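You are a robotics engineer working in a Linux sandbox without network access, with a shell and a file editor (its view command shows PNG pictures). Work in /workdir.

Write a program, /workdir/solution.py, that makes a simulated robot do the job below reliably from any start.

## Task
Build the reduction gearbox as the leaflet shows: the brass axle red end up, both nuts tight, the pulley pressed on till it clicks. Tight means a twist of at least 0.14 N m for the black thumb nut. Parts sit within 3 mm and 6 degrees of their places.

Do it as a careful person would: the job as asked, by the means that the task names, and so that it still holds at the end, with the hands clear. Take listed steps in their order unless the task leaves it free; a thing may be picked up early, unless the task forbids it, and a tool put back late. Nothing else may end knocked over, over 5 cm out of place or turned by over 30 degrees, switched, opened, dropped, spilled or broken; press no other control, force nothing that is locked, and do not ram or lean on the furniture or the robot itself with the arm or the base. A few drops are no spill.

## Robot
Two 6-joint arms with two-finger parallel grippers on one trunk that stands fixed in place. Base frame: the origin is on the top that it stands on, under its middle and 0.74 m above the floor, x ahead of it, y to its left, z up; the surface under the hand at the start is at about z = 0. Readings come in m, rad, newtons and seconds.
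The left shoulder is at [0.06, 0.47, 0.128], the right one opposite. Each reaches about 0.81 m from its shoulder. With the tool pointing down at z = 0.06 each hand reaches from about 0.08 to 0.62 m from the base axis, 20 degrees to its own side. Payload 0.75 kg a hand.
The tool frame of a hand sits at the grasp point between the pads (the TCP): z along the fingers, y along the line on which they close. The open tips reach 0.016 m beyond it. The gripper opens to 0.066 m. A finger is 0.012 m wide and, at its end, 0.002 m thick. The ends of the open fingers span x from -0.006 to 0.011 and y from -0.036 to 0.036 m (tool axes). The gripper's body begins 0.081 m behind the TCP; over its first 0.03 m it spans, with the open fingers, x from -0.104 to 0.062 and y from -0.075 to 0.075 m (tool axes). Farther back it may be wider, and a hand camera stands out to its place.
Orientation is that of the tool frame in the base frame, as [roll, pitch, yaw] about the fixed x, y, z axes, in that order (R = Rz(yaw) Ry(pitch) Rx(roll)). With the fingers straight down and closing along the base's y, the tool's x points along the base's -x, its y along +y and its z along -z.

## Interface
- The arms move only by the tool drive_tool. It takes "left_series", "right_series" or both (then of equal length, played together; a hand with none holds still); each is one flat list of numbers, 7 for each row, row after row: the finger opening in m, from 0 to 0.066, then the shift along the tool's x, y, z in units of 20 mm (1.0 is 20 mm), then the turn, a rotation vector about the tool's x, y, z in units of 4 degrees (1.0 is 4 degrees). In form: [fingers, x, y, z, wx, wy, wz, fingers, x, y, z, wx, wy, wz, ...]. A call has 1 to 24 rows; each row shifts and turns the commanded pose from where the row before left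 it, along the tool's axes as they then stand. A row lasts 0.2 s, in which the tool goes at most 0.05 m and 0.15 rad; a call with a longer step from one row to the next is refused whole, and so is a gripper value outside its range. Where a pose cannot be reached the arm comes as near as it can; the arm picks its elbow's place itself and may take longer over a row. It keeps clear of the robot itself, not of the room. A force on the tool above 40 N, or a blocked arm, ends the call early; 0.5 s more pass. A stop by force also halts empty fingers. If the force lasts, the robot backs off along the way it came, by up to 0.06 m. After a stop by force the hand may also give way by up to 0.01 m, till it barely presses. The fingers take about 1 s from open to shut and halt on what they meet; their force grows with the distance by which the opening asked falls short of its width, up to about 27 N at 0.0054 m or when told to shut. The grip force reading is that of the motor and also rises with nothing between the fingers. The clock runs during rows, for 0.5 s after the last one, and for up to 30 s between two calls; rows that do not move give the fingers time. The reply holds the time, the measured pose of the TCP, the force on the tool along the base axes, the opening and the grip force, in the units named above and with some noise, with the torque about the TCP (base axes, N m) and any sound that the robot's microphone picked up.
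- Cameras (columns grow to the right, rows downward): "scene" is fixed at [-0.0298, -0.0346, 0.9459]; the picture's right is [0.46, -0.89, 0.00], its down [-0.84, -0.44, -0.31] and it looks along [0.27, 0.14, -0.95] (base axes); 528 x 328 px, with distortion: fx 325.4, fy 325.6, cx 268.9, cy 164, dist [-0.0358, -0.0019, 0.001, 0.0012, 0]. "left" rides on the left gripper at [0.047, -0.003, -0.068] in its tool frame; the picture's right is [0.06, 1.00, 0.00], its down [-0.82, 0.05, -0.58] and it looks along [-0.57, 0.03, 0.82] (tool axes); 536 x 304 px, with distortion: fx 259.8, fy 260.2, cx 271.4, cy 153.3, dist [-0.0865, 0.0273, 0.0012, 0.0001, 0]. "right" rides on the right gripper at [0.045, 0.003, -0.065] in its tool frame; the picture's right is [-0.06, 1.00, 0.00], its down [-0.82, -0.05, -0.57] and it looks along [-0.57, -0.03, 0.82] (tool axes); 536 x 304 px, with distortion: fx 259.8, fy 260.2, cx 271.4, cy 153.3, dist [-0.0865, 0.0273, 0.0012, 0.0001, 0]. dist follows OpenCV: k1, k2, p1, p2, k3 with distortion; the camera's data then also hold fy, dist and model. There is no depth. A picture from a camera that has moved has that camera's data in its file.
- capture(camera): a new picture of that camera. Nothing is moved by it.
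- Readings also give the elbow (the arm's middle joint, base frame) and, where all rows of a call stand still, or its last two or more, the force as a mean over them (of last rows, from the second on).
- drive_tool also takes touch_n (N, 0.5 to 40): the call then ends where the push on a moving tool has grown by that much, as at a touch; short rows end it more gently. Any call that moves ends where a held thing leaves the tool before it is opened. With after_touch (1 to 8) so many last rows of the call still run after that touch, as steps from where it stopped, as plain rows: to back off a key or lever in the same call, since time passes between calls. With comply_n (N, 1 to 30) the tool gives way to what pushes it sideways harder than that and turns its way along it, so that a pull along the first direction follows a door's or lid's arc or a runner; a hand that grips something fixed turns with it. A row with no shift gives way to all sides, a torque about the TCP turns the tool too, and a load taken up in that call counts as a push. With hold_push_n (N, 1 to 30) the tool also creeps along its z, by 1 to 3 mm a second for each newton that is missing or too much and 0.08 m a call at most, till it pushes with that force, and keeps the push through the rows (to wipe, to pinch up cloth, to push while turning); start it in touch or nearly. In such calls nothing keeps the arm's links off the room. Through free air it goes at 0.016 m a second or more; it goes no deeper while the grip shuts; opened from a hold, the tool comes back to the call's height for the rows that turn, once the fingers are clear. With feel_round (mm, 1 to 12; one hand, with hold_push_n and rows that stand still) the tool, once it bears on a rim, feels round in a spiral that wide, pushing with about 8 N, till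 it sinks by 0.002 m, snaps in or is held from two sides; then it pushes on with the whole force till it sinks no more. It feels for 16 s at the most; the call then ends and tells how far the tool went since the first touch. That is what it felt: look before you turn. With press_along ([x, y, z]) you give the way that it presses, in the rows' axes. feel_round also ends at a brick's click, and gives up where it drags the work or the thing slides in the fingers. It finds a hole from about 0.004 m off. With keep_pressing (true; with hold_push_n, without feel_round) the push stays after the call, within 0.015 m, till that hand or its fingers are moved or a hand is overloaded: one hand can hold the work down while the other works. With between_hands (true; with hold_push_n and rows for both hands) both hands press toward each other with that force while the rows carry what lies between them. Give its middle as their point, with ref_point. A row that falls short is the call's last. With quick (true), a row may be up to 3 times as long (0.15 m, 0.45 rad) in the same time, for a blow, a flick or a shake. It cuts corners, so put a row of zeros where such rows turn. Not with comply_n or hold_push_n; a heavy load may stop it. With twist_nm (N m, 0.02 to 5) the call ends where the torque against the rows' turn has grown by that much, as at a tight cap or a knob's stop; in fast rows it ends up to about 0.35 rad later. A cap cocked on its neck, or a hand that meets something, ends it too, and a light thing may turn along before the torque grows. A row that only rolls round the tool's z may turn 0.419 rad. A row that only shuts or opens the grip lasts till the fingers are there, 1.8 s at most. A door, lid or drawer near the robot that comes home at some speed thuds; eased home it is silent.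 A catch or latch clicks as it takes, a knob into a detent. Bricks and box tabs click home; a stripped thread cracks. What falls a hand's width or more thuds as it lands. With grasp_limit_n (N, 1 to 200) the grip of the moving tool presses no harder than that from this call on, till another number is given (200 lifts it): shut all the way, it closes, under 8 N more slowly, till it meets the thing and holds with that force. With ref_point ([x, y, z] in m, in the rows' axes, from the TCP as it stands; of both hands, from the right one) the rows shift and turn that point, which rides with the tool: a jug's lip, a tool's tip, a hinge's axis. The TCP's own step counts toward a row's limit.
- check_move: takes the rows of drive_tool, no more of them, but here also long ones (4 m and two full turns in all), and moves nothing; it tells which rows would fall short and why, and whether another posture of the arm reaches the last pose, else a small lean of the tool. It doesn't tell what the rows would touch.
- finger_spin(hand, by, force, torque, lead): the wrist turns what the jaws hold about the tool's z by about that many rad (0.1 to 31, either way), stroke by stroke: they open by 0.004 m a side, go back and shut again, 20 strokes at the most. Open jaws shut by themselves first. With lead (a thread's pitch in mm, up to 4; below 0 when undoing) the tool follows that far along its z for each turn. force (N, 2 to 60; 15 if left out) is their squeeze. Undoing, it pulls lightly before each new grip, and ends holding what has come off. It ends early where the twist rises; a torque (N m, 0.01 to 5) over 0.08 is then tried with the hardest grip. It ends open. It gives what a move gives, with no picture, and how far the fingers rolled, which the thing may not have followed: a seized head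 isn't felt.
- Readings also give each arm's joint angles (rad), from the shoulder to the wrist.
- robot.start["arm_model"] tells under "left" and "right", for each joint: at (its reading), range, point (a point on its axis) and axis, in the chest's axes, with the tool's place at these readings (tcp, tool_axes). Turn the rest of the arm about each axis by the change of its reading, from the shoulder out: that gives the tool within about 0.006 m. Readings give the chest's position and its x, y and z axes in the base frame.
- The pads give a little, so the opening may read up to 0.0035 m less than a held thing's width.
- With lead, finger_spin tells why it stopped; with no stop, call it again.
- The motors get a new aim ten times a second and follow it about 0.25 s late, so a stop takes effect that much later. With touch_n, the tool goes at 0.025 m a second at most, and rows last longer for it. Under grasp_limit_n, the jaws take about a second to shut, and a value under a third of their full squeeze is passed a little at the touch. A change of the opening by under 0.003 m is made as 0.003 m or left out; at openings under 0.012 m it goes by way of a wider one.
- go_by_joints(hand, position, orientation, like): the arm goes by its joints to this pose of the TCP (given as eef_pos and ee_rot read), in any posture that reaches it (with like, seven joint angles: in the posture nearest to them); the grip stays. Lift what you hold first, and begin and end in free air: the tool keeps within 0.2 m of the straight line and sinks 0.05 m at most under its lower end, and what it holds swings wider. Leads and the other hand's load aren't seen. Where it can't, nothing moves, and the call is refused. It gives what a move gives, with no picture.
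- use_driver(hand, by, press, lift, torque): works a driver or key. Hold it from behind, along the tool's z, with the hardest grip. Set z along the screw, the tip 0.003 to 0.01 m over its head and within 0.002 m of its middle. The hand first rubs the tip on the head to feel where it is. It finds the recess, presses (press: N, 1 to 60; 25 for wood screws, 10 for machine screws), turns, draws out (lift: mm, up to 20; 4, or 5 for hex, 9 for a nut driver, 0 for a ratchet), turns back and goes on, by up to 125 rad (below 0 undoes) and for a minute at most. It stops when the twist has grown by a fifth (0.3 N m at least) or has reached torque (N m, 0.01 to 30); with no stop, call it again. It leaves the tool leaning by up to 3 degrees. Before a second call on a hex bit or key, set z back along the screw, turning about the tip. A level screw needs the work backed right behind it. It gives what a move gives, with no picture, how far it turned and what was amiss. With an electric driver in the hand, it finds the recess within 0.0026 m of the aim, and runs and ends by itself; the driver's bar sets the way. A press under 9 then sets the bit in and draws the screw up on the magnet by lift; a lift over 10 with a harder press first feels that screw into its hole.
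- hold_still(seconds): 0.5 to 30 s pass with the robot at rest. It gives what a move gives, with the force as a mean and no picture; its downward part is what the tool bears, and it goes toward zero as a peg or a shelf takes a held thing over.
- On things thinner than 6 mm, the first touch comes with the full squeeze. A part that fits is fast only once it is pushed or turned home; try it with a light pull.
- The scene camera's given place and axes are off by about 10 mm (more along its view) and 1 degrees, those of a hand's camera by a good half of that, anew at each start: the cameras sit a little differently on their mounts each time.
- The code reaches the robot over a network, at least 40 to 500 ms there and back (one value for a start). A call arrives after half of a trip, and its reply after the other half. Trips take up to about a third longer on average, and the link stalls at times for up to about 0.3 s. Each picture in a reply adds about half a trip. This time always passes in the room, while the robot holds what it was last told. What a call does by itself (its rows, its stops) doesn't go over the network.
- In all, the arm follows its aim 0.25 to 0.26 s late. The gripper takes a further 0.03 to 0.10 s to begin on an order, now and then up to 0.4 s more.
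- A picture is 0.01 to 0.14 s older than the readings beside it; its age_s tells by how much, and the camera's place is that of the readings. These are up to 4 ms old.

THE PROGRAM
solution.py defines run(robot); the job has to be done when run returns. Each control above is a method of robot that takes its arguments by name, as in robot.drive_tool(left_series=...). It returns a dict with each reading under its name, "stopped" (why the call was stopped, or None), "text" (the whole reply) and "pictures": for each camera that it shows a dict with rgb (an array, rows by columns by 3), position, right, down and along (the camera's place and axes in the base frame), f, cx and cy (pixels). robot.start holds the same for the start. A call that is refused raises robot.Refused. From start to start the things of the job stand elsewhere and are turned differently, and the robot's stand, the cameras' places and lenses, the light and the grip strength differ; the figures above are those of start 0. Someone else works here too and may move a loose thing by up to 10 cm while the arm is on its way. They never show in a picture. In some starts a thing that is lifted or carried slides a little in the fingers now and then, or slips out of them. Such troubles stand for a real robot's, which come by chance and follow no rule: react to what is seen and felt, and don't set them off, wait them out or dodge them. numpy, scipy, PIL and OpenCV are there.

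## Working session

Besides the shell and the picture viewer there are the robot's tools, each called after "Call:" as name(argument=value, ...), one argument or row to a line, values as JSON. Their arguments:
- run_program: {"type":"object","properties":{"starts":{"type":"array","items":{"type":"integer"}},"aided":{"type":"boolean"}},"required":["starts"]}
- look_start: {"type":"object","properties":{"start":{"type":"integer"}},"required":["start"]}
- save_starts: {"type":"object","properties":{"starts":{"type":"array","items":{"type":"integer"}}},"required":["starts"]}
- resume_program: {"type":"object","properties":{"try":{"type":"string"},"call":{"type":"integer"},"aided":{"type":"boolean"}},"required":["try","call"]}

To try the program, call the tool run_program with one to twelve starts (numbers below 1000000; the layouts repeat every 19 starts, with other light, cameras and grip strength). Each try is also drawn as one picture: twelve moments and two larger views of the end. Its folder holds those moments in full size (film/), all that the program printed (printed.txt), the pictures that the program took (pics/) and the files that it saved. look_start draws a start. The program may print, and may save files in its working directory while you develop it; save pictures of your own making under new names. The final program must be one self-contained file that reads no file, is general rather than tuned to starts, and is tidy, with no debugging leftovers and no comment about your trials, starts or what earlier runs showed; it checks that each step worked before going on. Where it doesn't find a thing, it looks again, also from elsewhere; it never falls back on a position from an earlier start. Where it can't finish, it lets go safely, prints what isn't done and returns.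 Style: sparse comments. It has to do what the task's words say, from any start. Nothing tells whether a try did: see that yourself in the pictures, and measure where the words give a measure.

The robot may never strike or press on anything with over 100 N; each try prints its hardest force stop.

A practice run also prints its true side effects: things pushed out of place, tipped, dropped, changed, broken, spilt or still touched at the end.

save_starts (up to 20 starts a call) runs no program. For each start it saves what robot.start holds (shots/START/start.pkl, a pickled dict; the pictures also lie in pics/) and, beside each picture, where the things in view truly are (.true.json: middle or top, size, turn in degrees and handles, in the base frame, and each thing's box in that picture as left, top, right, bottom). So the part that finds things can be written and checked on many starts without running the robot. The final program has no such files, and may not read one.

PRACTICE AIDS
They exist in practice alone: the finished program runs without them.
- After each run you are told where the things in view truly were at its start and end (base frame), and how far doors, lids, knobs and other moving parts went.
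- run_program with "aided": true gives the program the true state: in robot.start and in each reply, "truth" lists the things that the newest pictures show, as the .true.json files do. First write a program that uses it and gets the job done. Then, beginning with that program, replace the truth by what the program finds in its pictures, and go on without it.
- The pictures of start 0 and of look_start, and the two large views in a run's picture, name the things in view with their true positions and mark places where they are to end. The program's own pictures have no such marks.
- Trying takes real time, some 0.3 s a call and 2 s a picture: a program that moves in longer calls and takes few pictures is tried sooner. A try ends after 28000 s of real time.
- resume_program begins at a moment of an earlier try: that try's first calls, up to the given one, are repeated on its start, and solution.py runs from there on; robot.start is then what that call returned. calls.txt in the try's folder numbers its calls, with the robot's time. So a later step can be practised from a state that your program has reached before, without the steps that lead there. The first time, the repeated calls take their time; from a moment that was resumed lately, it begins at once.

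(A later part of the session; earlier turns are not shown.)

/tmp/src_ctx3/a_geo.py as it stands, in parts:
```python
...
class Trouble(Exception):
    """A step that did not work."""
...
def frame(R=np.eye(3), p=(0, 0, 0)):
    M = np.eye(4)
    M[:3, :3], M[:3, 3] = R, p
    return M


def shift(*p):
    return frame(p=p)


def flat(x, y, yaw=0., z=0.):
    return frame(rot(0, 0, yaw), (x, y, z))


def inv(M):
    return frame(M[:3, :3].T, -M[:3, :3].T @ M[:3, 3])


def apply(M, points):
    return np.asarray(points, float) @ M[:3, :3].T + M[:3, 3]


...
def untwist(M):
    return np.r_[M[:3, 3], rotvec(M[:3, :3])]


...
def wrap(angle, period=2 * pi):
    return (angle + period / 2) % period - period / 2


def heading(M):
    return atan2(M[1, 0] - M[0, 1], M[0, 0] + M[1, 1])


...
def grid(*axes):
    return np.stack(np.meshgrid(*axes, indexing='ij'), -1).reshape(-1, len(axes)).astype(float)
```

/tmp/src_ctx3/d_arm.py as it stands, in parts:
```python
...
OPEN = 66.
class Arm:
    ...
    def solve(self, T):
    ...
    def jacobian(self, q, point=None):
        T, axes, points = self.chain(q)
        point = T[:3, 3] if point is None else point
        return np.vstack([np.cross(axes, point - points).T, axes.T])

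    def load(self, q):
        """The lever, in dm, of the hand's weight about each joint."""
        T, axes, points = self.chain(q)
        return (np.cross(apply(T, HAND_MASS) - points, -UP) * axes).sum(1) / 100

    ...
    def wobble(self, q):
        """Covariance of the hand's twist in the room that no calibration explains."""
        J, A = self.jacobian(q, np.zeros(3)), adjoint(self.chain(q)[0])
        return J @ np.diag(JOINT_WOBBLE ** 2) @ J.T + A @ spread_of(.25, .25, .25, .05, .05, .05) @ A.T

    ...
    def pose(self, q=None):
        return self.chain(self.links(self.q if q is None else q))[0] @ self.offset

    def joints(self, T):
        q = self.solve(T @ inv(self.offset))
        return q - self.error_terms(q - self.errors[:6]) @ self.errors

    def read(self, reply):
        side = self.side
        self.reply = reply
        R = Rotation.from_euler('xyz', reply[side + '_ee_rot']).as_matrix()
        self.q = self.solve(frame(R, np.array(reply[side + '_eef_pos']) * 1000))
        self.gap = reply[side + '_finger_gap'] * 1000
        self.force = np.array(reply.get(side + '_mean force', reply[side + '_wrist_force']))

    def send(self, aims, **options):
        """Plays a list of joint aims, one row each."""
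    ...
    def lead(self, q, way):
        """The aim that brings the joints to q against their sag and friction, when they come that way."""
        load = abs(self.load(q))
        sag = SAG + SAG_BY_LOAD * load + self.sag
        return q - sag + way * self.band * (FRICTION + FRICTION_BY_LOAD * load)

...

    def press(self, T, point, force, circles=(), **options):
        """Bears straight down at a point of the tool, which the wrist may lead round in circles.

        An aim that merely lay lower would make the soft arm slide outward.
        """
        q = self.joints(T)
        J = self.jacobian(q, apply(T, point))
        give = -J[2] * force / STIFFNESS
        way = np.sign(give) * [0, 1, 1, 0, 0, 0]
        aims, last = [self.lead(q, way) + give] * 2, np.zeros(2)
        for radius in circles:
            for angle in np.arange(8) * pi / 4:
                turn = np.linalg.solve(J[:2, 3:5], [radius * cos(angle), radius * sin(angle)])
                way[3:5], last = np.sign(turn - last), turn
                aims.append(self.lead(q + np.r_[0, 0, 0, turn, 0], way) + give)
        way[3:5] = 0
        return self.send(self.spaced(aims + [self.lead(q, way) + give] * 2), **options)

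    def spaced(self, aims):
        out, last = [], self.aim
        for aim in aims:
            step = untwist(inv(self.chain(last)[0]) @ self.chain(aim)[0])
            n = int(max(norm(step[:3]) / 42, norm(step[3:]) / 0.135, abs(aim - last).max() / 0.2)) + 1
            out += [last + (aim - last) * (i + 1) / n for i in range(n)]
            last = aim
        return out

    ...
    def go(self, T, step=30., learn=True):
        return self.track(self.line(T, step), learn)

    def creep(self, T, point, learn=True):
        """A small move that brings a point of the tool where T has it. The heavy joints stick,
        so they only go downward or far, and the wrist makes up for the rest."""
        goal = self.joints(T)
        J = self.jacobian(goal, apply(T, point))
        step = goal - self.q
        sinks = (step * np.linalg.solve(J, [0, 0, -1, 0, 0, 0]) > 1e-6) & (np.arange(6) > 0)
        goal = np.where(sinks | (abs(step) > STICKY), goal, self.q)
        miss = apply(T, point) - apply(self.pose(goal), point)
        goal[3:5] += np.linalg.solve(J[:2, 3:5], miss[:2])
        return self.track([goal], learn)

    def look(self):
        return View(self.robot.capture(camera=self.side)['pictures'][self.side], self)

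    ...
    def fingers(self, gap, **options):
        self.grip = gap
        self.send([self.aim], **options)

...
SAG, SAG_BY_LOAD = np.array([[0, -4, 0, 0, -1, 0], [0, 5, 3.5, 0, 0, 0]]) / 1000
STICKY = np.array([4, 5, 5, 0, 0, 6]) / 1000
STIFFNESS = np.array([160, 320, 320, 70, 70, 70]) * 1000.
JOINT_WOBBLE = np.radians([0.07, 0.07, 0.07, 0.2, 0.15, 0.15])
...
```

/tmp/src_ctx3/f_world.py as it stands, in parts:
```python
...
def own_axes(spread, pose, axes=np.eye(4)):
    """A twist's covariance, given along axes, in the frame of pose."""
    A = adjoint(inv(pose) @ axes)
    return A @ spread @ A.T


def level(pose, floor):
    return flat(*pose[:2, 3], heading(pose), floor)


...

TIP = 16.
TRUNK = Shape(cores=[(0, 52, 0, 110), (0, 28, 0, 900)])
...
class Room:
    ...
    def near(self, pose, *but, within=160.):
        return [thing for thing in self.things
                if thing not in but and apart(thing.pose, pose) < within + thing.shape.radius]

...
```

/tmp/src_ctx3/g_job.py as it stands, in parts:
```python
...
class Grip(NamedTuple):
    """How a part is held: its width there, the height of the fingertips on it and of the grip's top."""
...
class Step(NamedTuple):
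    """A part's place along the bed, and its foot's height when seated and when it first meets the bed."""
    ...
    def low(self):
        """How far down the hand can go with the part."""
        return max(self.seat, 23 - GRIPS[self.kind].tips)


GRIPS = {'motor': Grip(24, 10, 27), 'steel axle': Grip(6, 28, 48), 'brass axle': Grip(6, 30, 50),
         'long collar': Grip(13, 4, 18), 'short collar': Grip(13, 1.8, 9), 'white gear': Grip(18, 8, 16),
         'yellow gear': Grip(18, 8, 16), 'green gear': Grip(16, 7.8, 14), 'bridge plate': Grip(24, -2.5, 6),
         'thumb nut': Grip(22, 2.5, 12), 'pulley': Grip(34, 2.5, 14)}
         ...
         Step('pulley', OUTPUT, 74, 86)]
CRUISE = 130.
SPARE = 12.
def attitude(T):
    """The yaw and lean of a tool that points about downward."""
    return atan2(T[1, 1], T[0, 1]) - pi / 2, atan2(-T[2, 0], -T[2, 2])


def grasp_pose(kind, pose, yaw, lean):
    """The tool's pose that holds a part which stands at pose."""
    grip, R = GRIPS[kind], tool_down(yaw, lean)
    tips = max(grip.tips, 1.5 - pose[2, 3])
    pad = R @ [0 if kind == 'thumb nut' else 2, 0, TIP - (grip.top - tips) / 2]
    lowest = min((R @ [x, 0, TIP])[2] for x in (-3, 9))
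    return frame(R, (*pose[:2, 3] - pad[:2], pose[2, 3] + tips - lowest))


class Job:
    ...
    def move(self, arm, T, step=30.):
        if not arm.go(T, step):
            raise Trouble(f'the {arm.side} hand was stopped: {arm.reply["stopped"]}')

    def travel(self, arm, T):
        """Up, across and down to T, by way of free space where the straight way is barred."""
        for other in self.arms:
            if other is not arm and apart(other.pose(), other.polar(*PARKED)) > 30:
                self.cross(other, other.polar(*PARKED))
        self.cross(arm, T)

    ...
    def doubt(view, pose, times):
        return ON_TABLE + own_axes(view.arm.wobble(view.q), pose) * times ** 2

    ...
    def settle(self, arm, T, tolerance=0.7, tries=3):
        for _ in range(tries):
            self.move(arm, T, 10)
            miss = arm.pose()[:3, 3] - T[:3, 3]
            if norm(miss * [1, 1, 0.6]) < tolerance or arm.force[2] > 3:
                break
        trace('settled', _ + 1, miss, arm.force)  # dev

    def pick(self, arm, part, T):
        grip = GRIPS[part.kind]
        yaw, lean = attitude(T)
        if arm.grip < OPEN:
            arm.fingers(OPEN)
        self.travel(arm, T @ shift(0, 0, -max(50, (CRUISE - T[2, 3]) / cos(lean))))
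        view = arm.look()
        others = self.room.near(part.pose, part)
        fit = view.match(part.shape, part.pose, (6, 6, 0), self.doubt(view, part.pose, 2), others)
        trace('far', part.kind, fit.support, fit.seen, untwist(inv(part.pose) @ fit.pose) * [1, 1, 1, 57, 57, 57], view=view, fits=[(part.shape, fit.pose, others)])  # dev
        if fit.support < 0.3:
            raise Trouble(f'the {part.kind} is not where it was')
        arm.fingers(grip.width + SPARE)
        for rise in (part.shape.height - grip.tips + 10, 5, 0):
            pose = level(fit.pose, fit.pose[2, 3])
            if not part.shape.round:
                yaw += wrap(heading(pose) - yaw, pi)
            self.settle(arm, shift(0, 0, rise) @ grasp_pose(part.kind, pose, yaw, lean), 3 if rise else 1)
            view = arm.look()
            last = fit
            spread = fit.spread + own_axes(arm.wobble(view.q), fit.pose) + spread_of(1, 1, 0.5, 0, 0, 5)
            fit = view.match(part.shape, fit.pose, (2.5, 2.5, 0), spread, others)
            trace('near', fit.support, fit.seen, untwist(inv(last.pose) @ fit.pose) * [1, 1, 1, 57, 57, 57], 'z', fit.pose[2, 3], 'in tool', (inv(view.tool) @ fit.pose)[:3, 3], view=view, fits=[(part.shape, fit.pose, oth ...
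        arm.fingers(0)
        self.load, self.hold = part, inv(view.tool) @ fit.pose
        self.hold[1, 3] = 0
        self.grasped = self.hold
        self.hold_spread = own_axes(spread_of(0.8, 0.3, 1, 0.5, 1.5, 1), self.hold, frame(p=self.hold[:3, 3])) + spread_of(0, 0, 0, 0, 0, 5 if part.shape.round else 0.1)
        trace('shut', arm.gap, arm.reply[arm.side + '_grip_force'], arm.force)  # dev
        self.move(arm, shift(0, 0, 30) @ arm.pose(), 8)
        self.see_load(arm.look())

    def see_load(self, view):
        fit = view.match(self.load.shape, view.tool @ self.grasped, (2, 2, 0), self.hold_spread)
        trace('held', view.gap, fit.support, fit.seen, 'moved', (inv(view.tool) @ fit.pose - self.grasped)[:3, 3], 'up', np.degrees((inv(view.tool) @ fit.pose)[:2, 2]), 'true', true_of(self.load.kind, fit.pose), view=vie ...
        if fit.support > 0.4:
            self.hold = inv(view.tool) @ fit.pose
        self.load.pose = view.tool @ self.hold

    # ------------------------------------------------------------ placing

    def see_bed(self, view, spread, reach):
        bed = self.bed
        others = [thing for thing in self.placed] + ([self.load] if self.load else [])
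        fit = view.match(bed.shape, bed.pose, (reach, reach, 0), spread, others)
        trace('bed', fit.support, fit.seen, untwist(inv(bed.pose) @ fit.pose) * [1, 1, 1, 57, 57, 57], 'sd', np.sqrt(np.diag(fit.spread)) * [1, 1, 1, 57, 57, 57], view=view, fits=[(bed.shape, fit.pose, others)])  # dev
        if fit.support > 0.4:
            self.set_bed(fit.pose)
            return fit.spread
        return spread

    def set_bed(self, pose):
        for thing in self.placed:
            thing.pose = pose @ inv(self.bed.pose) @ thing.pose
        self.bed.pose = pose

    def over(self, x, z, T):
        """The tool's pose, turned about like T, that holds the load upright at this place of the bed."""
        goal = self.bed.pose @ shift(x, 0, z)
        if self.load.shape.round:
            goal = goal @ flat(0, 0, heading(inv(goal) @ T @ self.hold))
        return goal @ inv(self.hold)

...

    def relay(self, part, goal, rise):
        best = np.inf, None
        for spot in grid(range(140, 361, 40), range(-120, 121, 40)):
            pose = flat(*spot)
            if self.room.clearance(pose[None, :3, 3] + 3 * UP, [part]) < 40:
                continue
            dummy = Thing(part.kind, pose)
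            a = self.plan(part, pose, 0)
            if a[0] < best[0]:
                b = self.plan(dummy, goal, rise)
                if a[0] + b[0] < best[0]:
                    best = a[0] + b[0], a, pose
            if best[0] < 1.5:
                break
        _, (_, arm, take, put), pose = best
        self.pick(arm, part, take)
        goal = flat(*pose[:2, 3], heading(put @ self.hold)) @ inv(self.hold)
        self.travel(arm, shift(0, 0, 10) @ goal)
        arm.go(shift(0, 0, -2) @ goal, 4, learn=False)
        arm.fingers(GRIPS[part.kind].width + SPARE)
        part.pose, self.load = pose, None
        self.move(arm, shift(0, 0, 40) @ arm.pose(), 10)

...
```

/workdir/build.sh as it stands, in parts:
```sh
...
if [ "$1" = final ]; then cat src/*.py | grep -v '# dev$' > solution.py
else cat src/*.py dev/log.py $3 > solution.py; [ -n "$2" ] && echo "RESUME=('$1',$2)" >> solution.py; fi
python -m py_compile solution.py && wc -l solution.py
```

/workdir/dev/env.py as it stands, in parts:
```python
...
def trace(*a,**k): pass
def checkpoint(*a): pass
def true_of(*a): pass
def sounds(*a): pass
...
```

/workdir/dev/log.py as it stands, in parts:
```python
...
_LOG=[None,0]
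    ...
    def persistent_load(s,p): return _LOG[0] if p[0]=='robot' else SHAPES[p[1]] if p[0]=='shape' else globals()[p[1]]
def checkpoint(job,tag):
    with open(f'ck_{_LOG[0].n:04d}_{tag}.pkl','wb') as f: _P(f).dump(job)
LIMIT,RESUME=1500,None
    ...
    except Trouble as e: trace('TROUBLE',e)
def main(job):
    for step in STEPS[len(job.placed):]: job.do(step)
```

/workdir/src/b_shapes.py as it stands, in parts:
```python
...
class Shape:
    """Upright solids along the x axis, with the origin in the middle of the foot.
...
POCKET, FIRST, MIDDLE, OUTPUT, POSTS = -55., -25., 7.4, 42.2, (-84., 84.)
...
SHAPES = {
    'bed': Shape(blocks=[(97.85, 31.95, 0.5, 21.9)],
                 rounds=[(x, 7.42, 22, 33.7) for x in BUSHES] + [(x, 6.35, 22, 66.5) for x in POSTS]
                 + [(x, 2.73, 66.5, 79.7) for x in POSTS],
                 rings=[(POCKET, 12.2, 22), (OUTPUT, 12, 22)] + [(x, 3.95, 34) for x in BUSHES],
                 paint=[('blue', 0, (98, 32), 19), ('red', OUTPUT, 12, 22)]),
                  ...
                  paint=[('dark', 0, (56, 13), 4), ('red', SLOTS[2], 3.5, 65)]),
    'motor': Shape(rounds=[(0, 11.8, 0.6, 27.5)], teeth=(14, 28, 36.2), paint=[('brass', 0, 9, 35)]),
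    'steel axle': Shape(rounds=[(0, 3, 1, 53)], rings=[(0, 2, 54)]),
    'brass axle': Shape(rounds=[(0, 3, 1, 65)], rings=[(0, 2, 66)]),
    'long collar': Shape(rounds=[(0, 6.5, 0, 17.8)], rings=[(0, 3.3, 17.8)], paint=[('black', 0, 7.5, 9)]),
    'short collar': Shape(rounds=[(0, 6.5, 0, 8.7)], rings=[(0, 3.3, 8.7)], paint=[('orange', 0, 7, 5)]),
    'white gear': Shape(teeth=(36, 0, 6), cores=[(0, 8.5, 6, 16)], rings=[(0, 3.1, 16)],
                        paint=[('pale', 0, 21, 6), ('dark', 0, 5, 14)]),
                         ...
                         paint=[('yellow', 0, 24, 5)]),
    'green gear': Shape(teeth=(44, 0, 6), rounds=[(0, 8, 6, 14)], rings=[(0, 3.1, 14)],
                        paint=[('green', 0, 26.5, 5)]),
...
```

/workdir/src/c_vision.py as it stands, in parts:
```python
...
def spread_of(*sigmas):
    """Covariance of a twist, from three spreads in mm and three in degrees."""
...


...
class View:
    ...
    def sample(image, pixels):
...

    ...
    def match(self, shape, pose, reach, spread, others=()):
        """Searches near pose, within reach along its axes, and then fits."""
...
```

View /tmp/a.png

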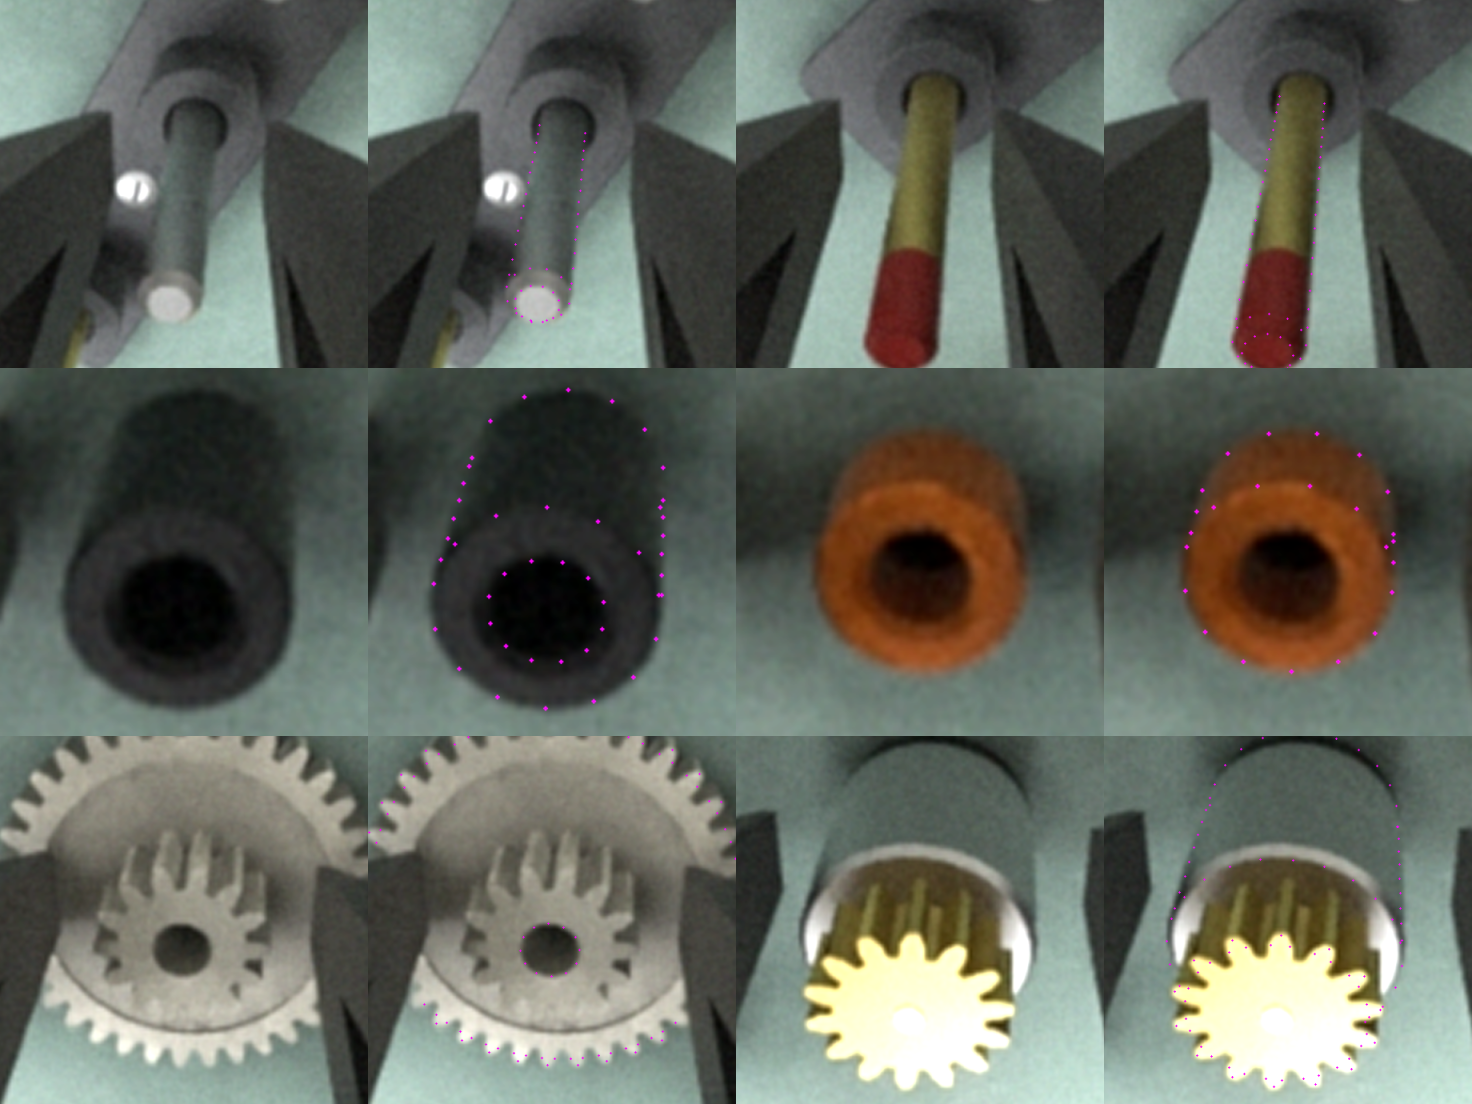

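```bash
cd /workdir && python - <<'E'
p='src/b_shapes.py';s=open(p).read()
s=s.replace("Shape(rounds=[(0, 3, 1, 53)], rings=[(0, 2, 54)])","Shape(rounds=[(0, 2.87, 1, 52.85)], rings=[(0, 1.96, 54.1)])").replace("Shape(rounds=[(0, 3, 1, 65)], rings=[(0, 2, 66)])","Shape(rounds=[(0, 2.87, 1, 64.85)], rings=[(0, 1.96, 66.1)])")
s=s.replace("rounds=[(0, 6.5, 0, 17.8)], rings=[(0, 3.3, 17.8)]","rounds=[(0, 6.42, 0.3, 17.7)], rings=[(0, 3.15, 17.45)]").replace("rounds=[(0, 6.5, 0, 8.7)], rings=[(0, 3.3, 8.7)]","rounds=[(0, 6.38, 0.4, 8.65)], rings=[(0, 3.15, 8.4)]")
s=s.replace("(0, 3.1, 16)","(0, 3.17, 16)").replace("(0, 3.1, 14)","(0, 3.17, 14)").replace("rounds=[(0, 11.8, 0.6, 27.5)]","rounds=[(0, 11.65, 1, 27.8)]")
open(p,'w').write(s)

p='src/f_world.py';s=open(p).read()
s=s.replace("TIP = 16.","TIP = 18.")
open(p,'w').write(s)

p='src/d_arm.py';s=open(p).read()
a=s.index("    def creep(");b=s.index("    def look(")
s=s[:a]+s[b:]
s=s.replace("STICKY = np.array([4, 5, 5, 0, 0, 6]) / 1000\n","")
a=s.index("    def press(");b=s.index("    def spaced(")
s=s[:a]+'''    def press(self, T, point, force, wiggle=(), **options):
        """Bears straight down at a point of the tool, while the wrist leads it through (x, y, turn) offsets.

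        An aim that merely lay lower would make the soft arm slide outward.
        """
        q = self.joints(T)
        J = self.jacobian(q, apply(T, point))
        give = -J[2] * force / STIFFNESS
        way = np.sign(give) * [0, 1, 1, 0, 0, 0]
        aims, last = [self.lead(q, way) + give] * 2, np.zeros(3)
        for offset in wiggle:
            turn = np.linalg.solve(J[[0, 1, 5], 3:], offset)
            way[3:], last = np.sign(turn - last), turn
            aims.append(self.lead(q + np.r_[0, 0, 0, turn], way) + give)
        way[3:] = 0
        return self.send(self.spaced(aims + [self.lead(q, way) + give] * 2), **options)

'''+s[b:]
open(p,'w').write(s)

p='src/g_job.py';s=open(p).read()
a=s.index("GRIPS = {");b=s.index("CRUISE =")
s=s[:a]+'''GRIPS = {'motor': Grip(24, 8, 27), 'steel axle': Grip(6, 26, 48), 'brass axle': Grip(6, 28, 50),
         'long collar': Grip(13, 3, 18), 'short collar': Grip(13, 1.2, 9), 'white gear': Grip(18, 7.2, 16),
         'yellow gear': Grip(18, 7.2, 16), 'green gear': Grip(16, 7.2, 14), 'bridge plate': Grip(24, -2, 6),
         'thumb nut': Grip(22, 2.5, 12), 'pulley': Grip(34, 2, 14)}
STEPS = [Step('motor', POCKET, 6, 22), Step('steel axle', FIRST, 22, 34), Step('steel axle', MIDDLE, 22, 34),
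         Step('brass axle', OUTPUT, 22, 34), Step('long collar', OUTPUT, 34, 88), Step('short collar', MIDDLE, 34, 76),
         Step('white gear', FIRST, 34, 76), Step('yellow gear', MIDDLE, 43, 76), Step('green gear', OUTPUT, 52, 88),
         Step('bridge plate', 0, 66.7, 88), Step('thumb nut', POSTS[0], 72.7, 81), Step('thumb nut', POSTS[1], 72.7, 81),
         Step('pulley', OUTPUT, 76, 88)]
'''+s[b:]
s=s.replace("max(self.seat, 23 - GRIPS","max(self.seat, 23.5 - GRIPS").replace("max(grip.tips, 1.5 - pose[2, 3])","max(grip.tips, 1.2 - pose[2, 3])")
a=s.index("    def pick(");b=s.index("    # ------------------------------------------------------------ placing")
s=s[:a]+'''    def pick(self, arm, part, T):
        grip = GRIPS[part.kind]
        yaw, lean = attitude(T)
        if arm.grip < OPEN:
            arm.fingers(OPEN)
        self.travel(arm, T @ shift(0, 0, -max(50, (CRUISE - T[2, 3]) / cos(lean))))
        others, floor = self.room.near(part.pose, part), part.pose[2, 3]
        for rise in (None, part.shape.height - grip.tips + 10, 5, 0):
            if rise is not None:
                if arm.grip == OPEN:
                    arm.fingers(grip.width + SPARE)
                if not part.shape.round:
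                    yaw += wrap(heading(part.pose) - yaw, pi)
                self.settle(arm, shift(0, 0, rise) @ grasp_pose(part.kind, part.pose, yaw, lean), 3 if rise else 1)
            view = arm.look()
            reach = 6 if rise is None or rise > 5 else 2.5
            fit = view.match(part.shape, part.pose, (reach, reach, 0), self.doubt(view, part.pose, 1.5), others)
            trace('sees', part.kind, fit.support, fit.seen, untwist(inv(part.pose) @ fit.pose) * [1, 1, 1, 57, 57, 57], 'in tool', (inv(view.tool) @ fit.pose)[:3, 3], view=view, fits=[(part.shape, fit.pose, others)])  # dev
            sample('table', view, part.kind, fit.pose, others)  # dev
            if fit.support < 0.3:
                raise Trouble(f'the {part.kind} is not where it was')
            part.pose = level(fit.pose, floor)
        arm.fingers(0)
        self.load, self.hold = part, inv(view.tool) @ fit.pose
        self.hold[1, 3] = 0
        self.grasped = self.hold
        self.hold_spread = own_axes(spread_of(0.5, 0.25, 0.6, 0.4, 1, 1), self.hold, frame(p=self.hold[:3, 3])) + spread_of(0, 0, 0, 0, 0, 5 if part.shape.round else 0.1)
        trace('shut', arm.gap, arm.reply[arm.side + '_grip_force'], arm.force)  # dev
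        self.move(arm, shift(0, 0, 30) @ arm.pose(), 8)
        self.see_load(arm.look())

    def see_load(self, view):
        fit = view.match(self.load.shape, view.tool @ self.grasped, (1, 1, 0), self.hold_spread)
        trace('held', view.gap, fit.support, fit.seen, 'moved', (inv(view.tool) @ fit.pose - self.grasped)[:3, 3], 'up', np.degrees((inv(view.tool) @ fit.pose)[:2, 2]), 'est', fit.pose[:3, 3], 'true', true_of(self.load.kind, fit.pose), view=view, fits=[(self.load.shape, fit.pose, [])])  # dev
        sample('held', view, self.load.kind, fit.pose, [])  # dev
        if fit.support > 0.4:
            self.hold = inv(view.tool) @ fit.pose
        self.load.pose = view.tool @ self.hold

'''+s[b:]
a=s.index("    def over(");b=s.index("    def relay(")
s=s[:a]+'''    def over(self, step, z, T, aside=(0, 0)):
        """The tool's pose, turned about like T, that holds the load upright over its place."""
        goal = self.bed.pose @ shift(step.x + aside[0], aside[1], z)
        if self.load.shape.round:
            goal = goal @ flat(0, 0, heading(inv(goal) @ T @ self.hold))
        return goal @ inv(self.hold)

    def foot(self, arm, step):
        """Where the load's foot is, from its place on the bed's underside."""
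        return (inv(self.bed.pose) @ arm.pose() @ self.hold)[:3, 3] - [step.x, 0, 0]

    def place(self, arm, step, T):
        self.set_bed(level(self.bed.pose, 0))
        spread = None
        for above in (45, 14, 5):
            goal = self.over(step, step.mouth + above, T)
            self.travel(arm, goal) if spread is None else self.move(arm, goal, 12)
            view = arm.look()
            self.see_load(view)
            spread = self.see_bed(view, self.doubt(view, self.bed.pose, 2), 6) if spread is None else \\
                self.see_bed(view, spread + own_axes(arm.wobble(view.q), self.bed.pose) * 0.3, 1.5)
        checkpoint(self, 'over', arm=arm, step=step, T=T)  # dev
        self.finish(arm, step, T)

    def finish(self, arm, step, T):
        self.enter(arm, step, T)
        checkpoint(self, 'entered', arm=arm, step=step, T=T)  # dev
        self.lower(arm, step, T)
        checkpoint(self, 'down', arm=arm, step=step, T=T)  # dev
        self.release(arm, step)
        if step.kind == 'motor':
            self.push(arm, step, T)

    def enter(self, arm, step, T):
        """Tries the likeliest spots one after the other, till the load sinks into the mouth."""
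        spots = grid(*[np.arange(-3, 3.1, 0.25)] * 2)
        gaps = norm(spots[:, None] - spots, axis=2)
        belief = (1 + (spots ** 2).sum(1) / 1.5) ** -2.5
        for _ in range(12):
            aside = spots[((gaps < 0.9) @ belief).argmax()]
            for _ in range(3):
                self.move(arm, self.over(step, step.mouth + 2, T, aside), 4)
                trace('hover', aside, self.foot(arm, step) - [0, 0, step.mouth])  # dev
                if norm(self.foot(arm, step)[:2] - aside) < 0.6:
                    break
            for z in step.mouth - np.array([0.5, 3, 5.5]):
                arm.go(self.over(step, z, T, aside), 4, learn=False)
                foot = self.foot(arm, step)
                trace('  down', z - step.mouth, foot - [0, 0, step.mouth], arm.force, sounds(arm))  # dev
                if z > step.mouth - 1:
                    touched = foot[:2]
                if foot[2] > z + 2.3 and foot[2] > step.mouth - 2.5:
                    break
            else:
                return
            belief *= 1 - 0.85 * np.exp(-(norm(spots - touched, axis=1) / 0.9) ** 4)
            self.see_load(arm.look())  # dev
        raise Trouble(f'the {step.kind} did not go in')

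    def lower(self, arm, step, T):
        z, end = self.foot(arm, step)[2], step.low - 2
        while z > end:
            z = max(end, z - 5)
            arm.go(self.over(step, z, T), 4, learn=False)
            foot = self.foot(arm, step)
            trace('lower', z - step.seat, foot - [0, 0, step.seat], arm.force, sounds(arm))  # dev
            if foot[2] > z + 2.3 and arm.force[2] > 3:
                break
        self.see_load(arm.look())
        if self.foot(arm, step)[2] > step.low + 3:
            checkpoint(self, 'stall', arm=arm, step=step, T=T)  # dev
            raise Trouble('not down')

    def release(self, arm, step):
        arm.fingers(GRIPS[step.kind].width + 8)
        part, self.load = self.load, None
        part.pose = self.bed.pose @ shift(step.x, 0, step.seat)
        self.placed.append(part)
        self.move(arm, shift(0, 0, step.mouth - step.seat + 35) @ arm.pose(), 10)
        arm.fingers(OPEN)
        view = arm.look()
        self.see_bed(view, self.doubt(view, self.bed.pose, 2), 3)
        sample('placed', view, part.kind, part.pose, self.room.near(part.pose, part))  # dev
        trace('truth', true_of(part.kind, part.pose))  # dev

    def push(self, arm, step, T):
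        """Pushes a part home from above, with shut fingertips."""
        top = step.seat + SHAPES[step.kind].height
        point = np.array([4, 0, TIP - 0.5])

        def at(z):
            return frame(T[:3, :3], apply(self.bed.pose, [step.x, 0, z]) - T[:3, :3] @ point)

        arm.fingers(0)
        self.move(arm, at(top + 14), 10)
        for force in (5, 5, 5, 8, 8, 12, 12, 18, 18):
            z = apply(inv(self.bed.pose) @ arm.pose(), point)[2]
            arm.press(at(max(top, z - 2)), point, force)
            tip = apply(inv(self.bed.pose) @ arm.pose(), point) - [step.x, 0, top]
            trace('push', force, tip, arm.force, sounds(arm))  # dev
            if tip[2] < 1.5 and arm.force[2] > 4:
                break
        self.move(arm, at(top + 50), 10)
        arm.fingers(OPEN)
        view = arm.look()
        self.see_bed(view, self.doubt(view, self.bed.pose, 2), 3)
        trace('truth', true_of(step.kind, self.placed[-1].pose))  # dev

'''+s[b:]
s=s.replace("'sd', np.sqrt(np.diag(fit.spread)) * [1, 1, 1, 57, 57, 57], view","'at', fit.pose[:3, 3], 'true', true_of('bed', fit.pose), view")
open(p,'w').write(s)

p='dev/log.py';s=open(p).read()
s=s.replace('''def checkpoint(job,tag):
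''','''def sample(tag,view,kind,pose,others):
    with open('samples.pkl','ab') as f: _pk.dump((_LOG[0].n,tag,kind,pose,[(t.kind,t.pose) for t in others]),f)
def checkpoint(job,tag,**k):
    job.ck=dict(k,tag=tag)
''')
s=s.replace('''def main(job):
''','''def main(job):
    k=dict(getattr(job,'ck',{}));tag=k.pop('tag',None)
    if RESUME and tag=='over': job.finish(**k)
''')
open(p,'w').write(s)
p='dev/env.py';s=open(p).read()
s=s.replace("def checkpoint(*a): pass","def checkpoint(*a,**k): pass\ndef sample(*a): pass")
open(p,'w').write(s)
E
./build.sh
```

```text
1360 solution.py
```

Call:
run_program(
  starts=[6],
  aided=true,
)

```text
start 6: the program ran to its end; ended at 247 s after 150 calls; force stops 0; side effects: gb axle is still touched; picture: runs/018_start6/film.png
truly, at the start (base frame, m): gearbox bed middle [0.16, 0.133, 0.041], turned 117.0 degrees; pinion motor middle [0.283, -0.013, 0.018], turned -123.0 degrees; long collar middle [0.305, 0.04, 0.009], turned -62.0 degrees; white nylon gear middle [0.331, 0.097, 0.008], turned 73.0 degrees; yellow nylon gear middle [0.401, 0.218, 0.008], turned 174.0 degrees; green nylon gear middle [0.444, 0.393, 0.007], turned -30.0 degrees; bridge plate middle [0.415, 0.05, 0.015], turned -90.0 degrees; black thumb nut middle [0.27, 0.097, 0.006], turned 92.0 degrees; black thumb nut middle [0.23, -0.023, 0.006], turned 108.0 degrees; output pulley middle [0.47, 0.101, 0.007], turned 11.0 degrees; drive wheel middle [0.365, -0.41, 0.03], turned 90.0 degrees; robot chassis middle [0.31, -0.56, 0.042], turned -90.0 degrees; brass thumb nut middle [0.41, -0.34, 0.008], turned -90.0 degrees; tall spacer middle [0.345, -0.335, 0.014], turned -90.0 degrees; yellow drive motor middle [0.245,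 -0.415, 0.011], turned -90.0 degrees; brass thumb nut middle [0.41, -0.284, 0.008], turned -90.0 degrees
truly, at the end (base frame, m): gearbox bed middle [0.16, 0.133, 0.041], turned 117.0 degrees; pinion motor middle [0.185, 0.084, 0.024], turned -78.0 degrees; short steel axle middle [0.171, 0.109, 0.053], turned -150.0 degrees; long collar middle [0.305, 0.04, 0.009], turned -62.0 degrees; white nylon gear middle [0.331, 0.097, 0.008], turned 73.0 degrees; yellow nylon gear middle [0.401, 0.218, 0.008], turned 174.0 degrees; green nylon gear middle [0.444, 0.393, 0.007], turned -30.0 degrees; bridge plate middle [0.415, 0.05, 0.015], turned -90.0 degrees; black thumb nut middle [0.27, 0.097, 0.006], turned 92.0 degrees; black thumb nut middle [0.23, -0.023, 0.006], turned 108.0 degrees; output pulley middle [0.47, 0.101, 0.007], turned 11.0 degrees; robot chassis middle [0.31, -0.56, 0.042], turned -90.0 degrees; yellow drive motor middle [0.245, -0.415, 0.011], turned -90.0 degrees; drive wheel middle [0.365, -0.41, 0.03], turned 90.0 degrees; tall spacer middle [0.345, -0.335, 0.014], turned -90.0 degrees; long battery cell middle [0.273, -0.315, 0.012], turned -90.0 degrees
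outh=34) 0.00 left [-0.5 -0.3  2.6  0.   0.9 -0.2] [-1.3  0.2  1.9  0.   1.1  0.1]
[114] sees steel axle 0.64 0.75 [-0.7 -0.7 -0.1 -0.1  0.  -0. ] in tool [  2.2   1.7 125.1]
[116] settled 1 [ 0.1 -0.3  0.1] [-0.1 -0.7 -1.3]
[117] sees steel axle 0.77 0.74 [ 0.4 -0.3  0.1 -0.  -0.  -0. ] in tool [ 2.4  0.  81.2]
[118] settled 1 [ 0.5 -0.4  0.2] [-0.4 -0.7 -0.4]
[119] sees steel axle 0.86 0.77 [-0.3 -0.2  0.1 -0.   0.  -0. ] in tool [ 2.8  0.5 49.4]
[120] settled 1 [ 0.8 -0.4  0.2] [ 0.6 -0.7 -0.1]
[121] sees steel axle 0.83 0.77 [ 0.  -0.1  0.1 -0.  -0.  -0. ] in tool [ 3.2  0.1 44. ]
[122] shut 4.70 25.00 [-0.5 -0.4 -0.1]
[124] held 4.70 0.70 0.41 moved [-0.9 -0.  -0.2] up [0.9 0.3] est [225.  374.7  34.2] true [229, 375] foot 34 tilt 1
[128] held 4.70 0.74 0.46 moved [-0.6  0.4 -0.2] up [ 0.5 -0.1] est [170.3 109.   79.8] true [173, 108] foot 77 tilt 1
[128] bed 0.85 0.19 [-0.3  0.2  0.8  0.   0.1  0.1] at [156.8 132.9   0.8] true [160, 133] foot 0 tilt 0
[130] held 4.70 0.84 0.43 moved [-0.2  0.2 -0.1] up [0. 0.] est [167.9 111.   48.9] true [171, 109] foot 47 tilt 0
[130] bed 0.78 0.19 [ 0.1  0.1 -0.1  0.  -0.1  0. ] at [156.7 133.    0.7] true [160, 133] foot 0 tilt 0
[132] held 4.70 0.71 0.43 moved [-0.   0.2  0. ] up [-0.2  0. ] est [168.3 110.4  40.5] true [171, 109] foot 39 tilt 1
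[132] bed 0.76 0.18 [-0.  -0.3  0.1 -0.  -0.  -0. ] at [157.  133.1   0.7] true [160, 133] foot 0 tilt 0
[133] hover [0. 0.] [0.5 0.  2.3]
[134]   down -0.50 [-0.5  0.2  1.1] [-1.1 -0.6  0.4] 
[135]   down -3.00 [-1.4  0.5  1.1] [-0.6 -0.1  2. ] 
[136] held 4.70 0.76 0.43 moved [-0.3  0.1 -0.1] up [-0.3  0.2] est [168.6 108.2  35.9] true [172, 107] foot 34 tilt 0
[137] hover [ 0.5 -0.2] [ 1.  -0.9  1.3]
[138] hover [ 0.5 -0.2] [-0.6 -0.3  1.4]
[139] hover [ 0.5 -0.2] [0.  1.2 1.4]
[140]   down -0.50 [-0.9  1.2  1. ] [ 0.5 -1.1  0.5] 
[141]   down -3.00 [-2.2  1.   0.8] [ 0.  -1.9  3.2] 
[142] held 4.70 0.78 0.45 moved [ 0.1 -0.  -0.2] up [-1.6  0.2] est [168.3 108.1  35.7] true [171, 108] foot 34 tilt 1
[143] hover [ 0.5 -0.2] [ 1.1 -0.6  1.1]
[144] hover [ 0.5 -0.2] [ 0.6 -0.9  2.9]
[145] hover [ 0.5 -0.2] [1.7 0.9 1.7]
[146]   down -0.50 [-0.   0.1 -0.6] [-1.   1.5 -0.4] 
[147]   down -3.00 [-0.  -0.  -3.4] [-0.4  1.1 -0.8] 
[148]   down -5.50 [-0.1  0.  -4.4] [-1.6  1.2 -0.4] 
[149] lower 2.58 [-0.3  0.3  4.9] [-0.4  1.   3.4] 
[150] held 4.70 0.36 0.49 moved [-0.1  0.6 -0.2] up [-0.6  0.3] est [169.  109.7  27.5] true [171, 109] foot 26 tilt 3
[150] TROUBLE not down
```

```bash
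cd /workdir; head -52 runs/018*/printed.txt | cut -c1-190 | grep -v settled; python - <<'E'
import cv2,numpy as np
ims=[]
for a in (121,124,130,132,136,150):
    im=cv2.imread(f'/workdir/runs/018_start6/v{a:04d}.jpg')[60:420,420:660]
    ims.append(cv2.resize(np.clip(im*1.6,0,255).astype(np.uint8),None,fx=2,fy=2,interpolation=cv2.INTER_CUBIC))
cv2.imwrite('/tmp/a.png',np.vstack([np.hstack(ims[:3]),np.hstack(ims[3:])]))
E
```

```text
[68] calib right [-0.6 -0.5 -0.   2.3  0.9 -2.6 -0.  -0.  -0.  -0.  -0.   0. ] [-0.1 -0.3 -0.7 -0.1  0.1 -0. ]
[68] calib left [-0.1 -0.  -0.  -0.1  0.7 -2.  -0.  -0.   0.   0.1  0.   0.1] [ 0.3 -0.5 -1.1  0.2 -0.1 -0. ]
[68] === plan Step(kind='motor', x=-55.0, seat=6, mouth=22) 3.18 left [-1.1  0.7  1.2 -0.1  1.1  1.1] [-1.3  0.2  1.9 -0.   0.8  0.1]
[71] sees motor 0.49 1.00 [-1.1 -1.7  0.3  0.1 -0.2  0.4] in tool [  5.8   0.  128.8]
[74] sees motor 0.65 1.00 [ 0.4  0.2 -0.8 -0.4  0.6  4.8] in tool [10.1 -0.6 66.6]
[76] sees motor 0.72 1.00 [ 0.6  1.2  1.4 -0.1  0.   0.1] in tool [ 5.9 -0.4 29.6]
[80] sees motor 0.61 1.00 [-0.6 -0.4  0.9 -0.3  0.5  0. ] in tool [ 4.9 -1.8 26.3]
[81] shut 22.60 24.70 [-0.3  0.2 -0.3]
[83] held 22.60 0.90 0.68 moved [ 1.2 -0.2 -0. ] up [-7.9  0.4] est [281.3 -16.   30. ] true [285, -15] foot 29 tilt 0
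[87] held 22.60 0.82 0.67 moved [ 1.2 -0.2 -0.1] up [-7.8  0.4] est [180.6  84.   66.4] true [184, 84] foot 66 tilt 1
[87] bed 0.76 0.13 [ 0.1  0.2  1.2  0.2 -0.1  0. ] at [156.7 133.1   1.2] true [160, 133] foot 0 tilt 0
[89] held 22.60 0.75 0.68 moved [ 0.9 -0.  -0.1] up [-7.3  0.1] est [182.5  81.5  37.3] true [185, 82] foot 37 tilt 0
[89] bed 0.69 0.24 [-0.1  0.   0.3  0.  -0.1 -0.1] at [156.7 133.    1.5] true [160, 133] foot 0 tilt 0
[91] held 22.60 0.76 0.68 moved [-0.  -0.2  0.3] up [-6.1  0.5] est [182.3  82.8  27.9] true [186, 84] foot 28 tilt 1
[91] bed 0.64 0.27 [ 0.3 -0.   0.  -0.  -0.1 -0. ] at [156.6 133.3   1.5] true [160, 133] foot 0 tilt 0
[92] hover [0. 0.] [ 1.9 -1.2  1.4]
[93] hover [0. 0.] [0.2 0.2 1.3]
[94]   down -0.50 [-0.4 -0.9 -1.5] [ 0.2 -0.8 -0.7] 
[95]   down -3.00 [ 0.1 -0.8 -2.7] [ 0.2  1.3 -1.1] 
[96]   down -5.50 [-0.4  0.1 -4.6] [-1.   0.3 -1.8] 
[97] lower 7.50 [-0.6  0.1  9.6] [-0.7  0.5 -1.3] 
[98] held 22.60 0.74 0.68 moved [ 0.3 -0.3  0.2] up [-6.6  0.5] est [181.6  83.1  17. ] true [185, 84] foot 16 tilt 2
[102] bed 0.72 0.29 [-0.6 -0.  -0.3  0.1  0.1  0. ] at [156.8 132.8   1.2] true [160, 133] foot 0 tilt 0
[102] truth [185, 84] foot 16 tilt 2
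[105] push 5 [ 1.3 -0.1  9.6] [0.2 0.2 3.2] 
[106] push 5 [ 1.9 -0.4  4.9] [-0.1  0.8  3.8] 
[107] push 5 [ 1.2 -0.3  1.6] [0.4 0.2 4.2] 
[108] push 8 [ 0.9 -0.2  0.2] [-0.4  1.  12.9] 
[111] bed 0.79 0.29 [ 0.4 -0.2  0.5  0.   0.2  0. ] at [156.8 133.3   1.7] true [160, 133] foot 0 tilt 0
[111] truth [185, 84] foot 6 tilt 0
[111] === plan Step(kind='steel axle', x=-25.0, seat=22, mouth=34) 0.00 left [-0.5 -0.3  2.6  0.   0.9 -0.2] [-1.3  0.2  1.9  0.   1.1  0.1]
[114] sees steel axle 0.64 0.75 [-0.7 -0.7 -0.1 -0.1  0.  -0. ] in tool [  2.2   1.7 125.1]
[117] sees steel axle 0.77 0.74 [ 0.4 -0.3  0.1 -0.  -0.  -0. ] in tool [ 2.4  0.  81.2]
[119] sees steel axle 0.86 0.77 [-0.3 -0.2  0.1 -0.   0.  -0. ] in tool [ 2.8  0.5 49.4]
[121] sees steel axle 0.83 0.77 [ 0.  -0.1  0.1 -0.  -0.  -0. ] in tool [ 3.2  0.1 44. ]
[122] shut 4.70 25.00 [-0.5 -0.4 -0.1]
[124] held 4.70 0.70 0.41 moved [-0.9 -0.  -0.2] up [0.9 0.3] est [225.  374.7  34.2] true [229, 375] foot 34 tilt 1
[128] held 4.70 0.74 0.46 moved [-0.6  0.4 -0.2] up [ 0.5 -0.1] est [170.3 109.   79.8] true [173, 108] foot 77 tilt 1
[128] bed 0.85 0.19 [-0.3  0.2  0.8  0.   0.1  0.1] at [156.8 132.9   0.8] true [160, 133] foot 0 tilt 0
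[130] held 4.70 0.84 0.43 moved [-0.2  0.2 -0.1] up [0. 0.] est [167.9 111.   48.9] true [171, 109] foot 47 tilt 0
[130] bed 0.78 0.19 [ 0.1  0.1 -0.1  0.  -0.1  0. ] at [156.7 133.    0.7] true [160, 133] foot 0 tilt 0
[132] held 4.70 0.71 0.43 moved [-0.   0.2  0. ] up [-0.2  0. ] est [168.3 110.4  40.5] true [171, 109] foot 39 tilt 1
[132] bed 0.76 0.18 [-0.  -0.3  0.1 -0.  -0.  -0. ] at [157.  133.1   0.7] true [160, 133] foot 0 tilt 0
[133] hover [0. 0.] [0.5 0.  2.3]
[134]   down -0.50 [-0.5  0.2  1.1] [-1.1 -0.6  0.4] 
[135]   down -3.00 [-1.4  0.5  1.1] [-0.6 -0.1  2. ] 
```

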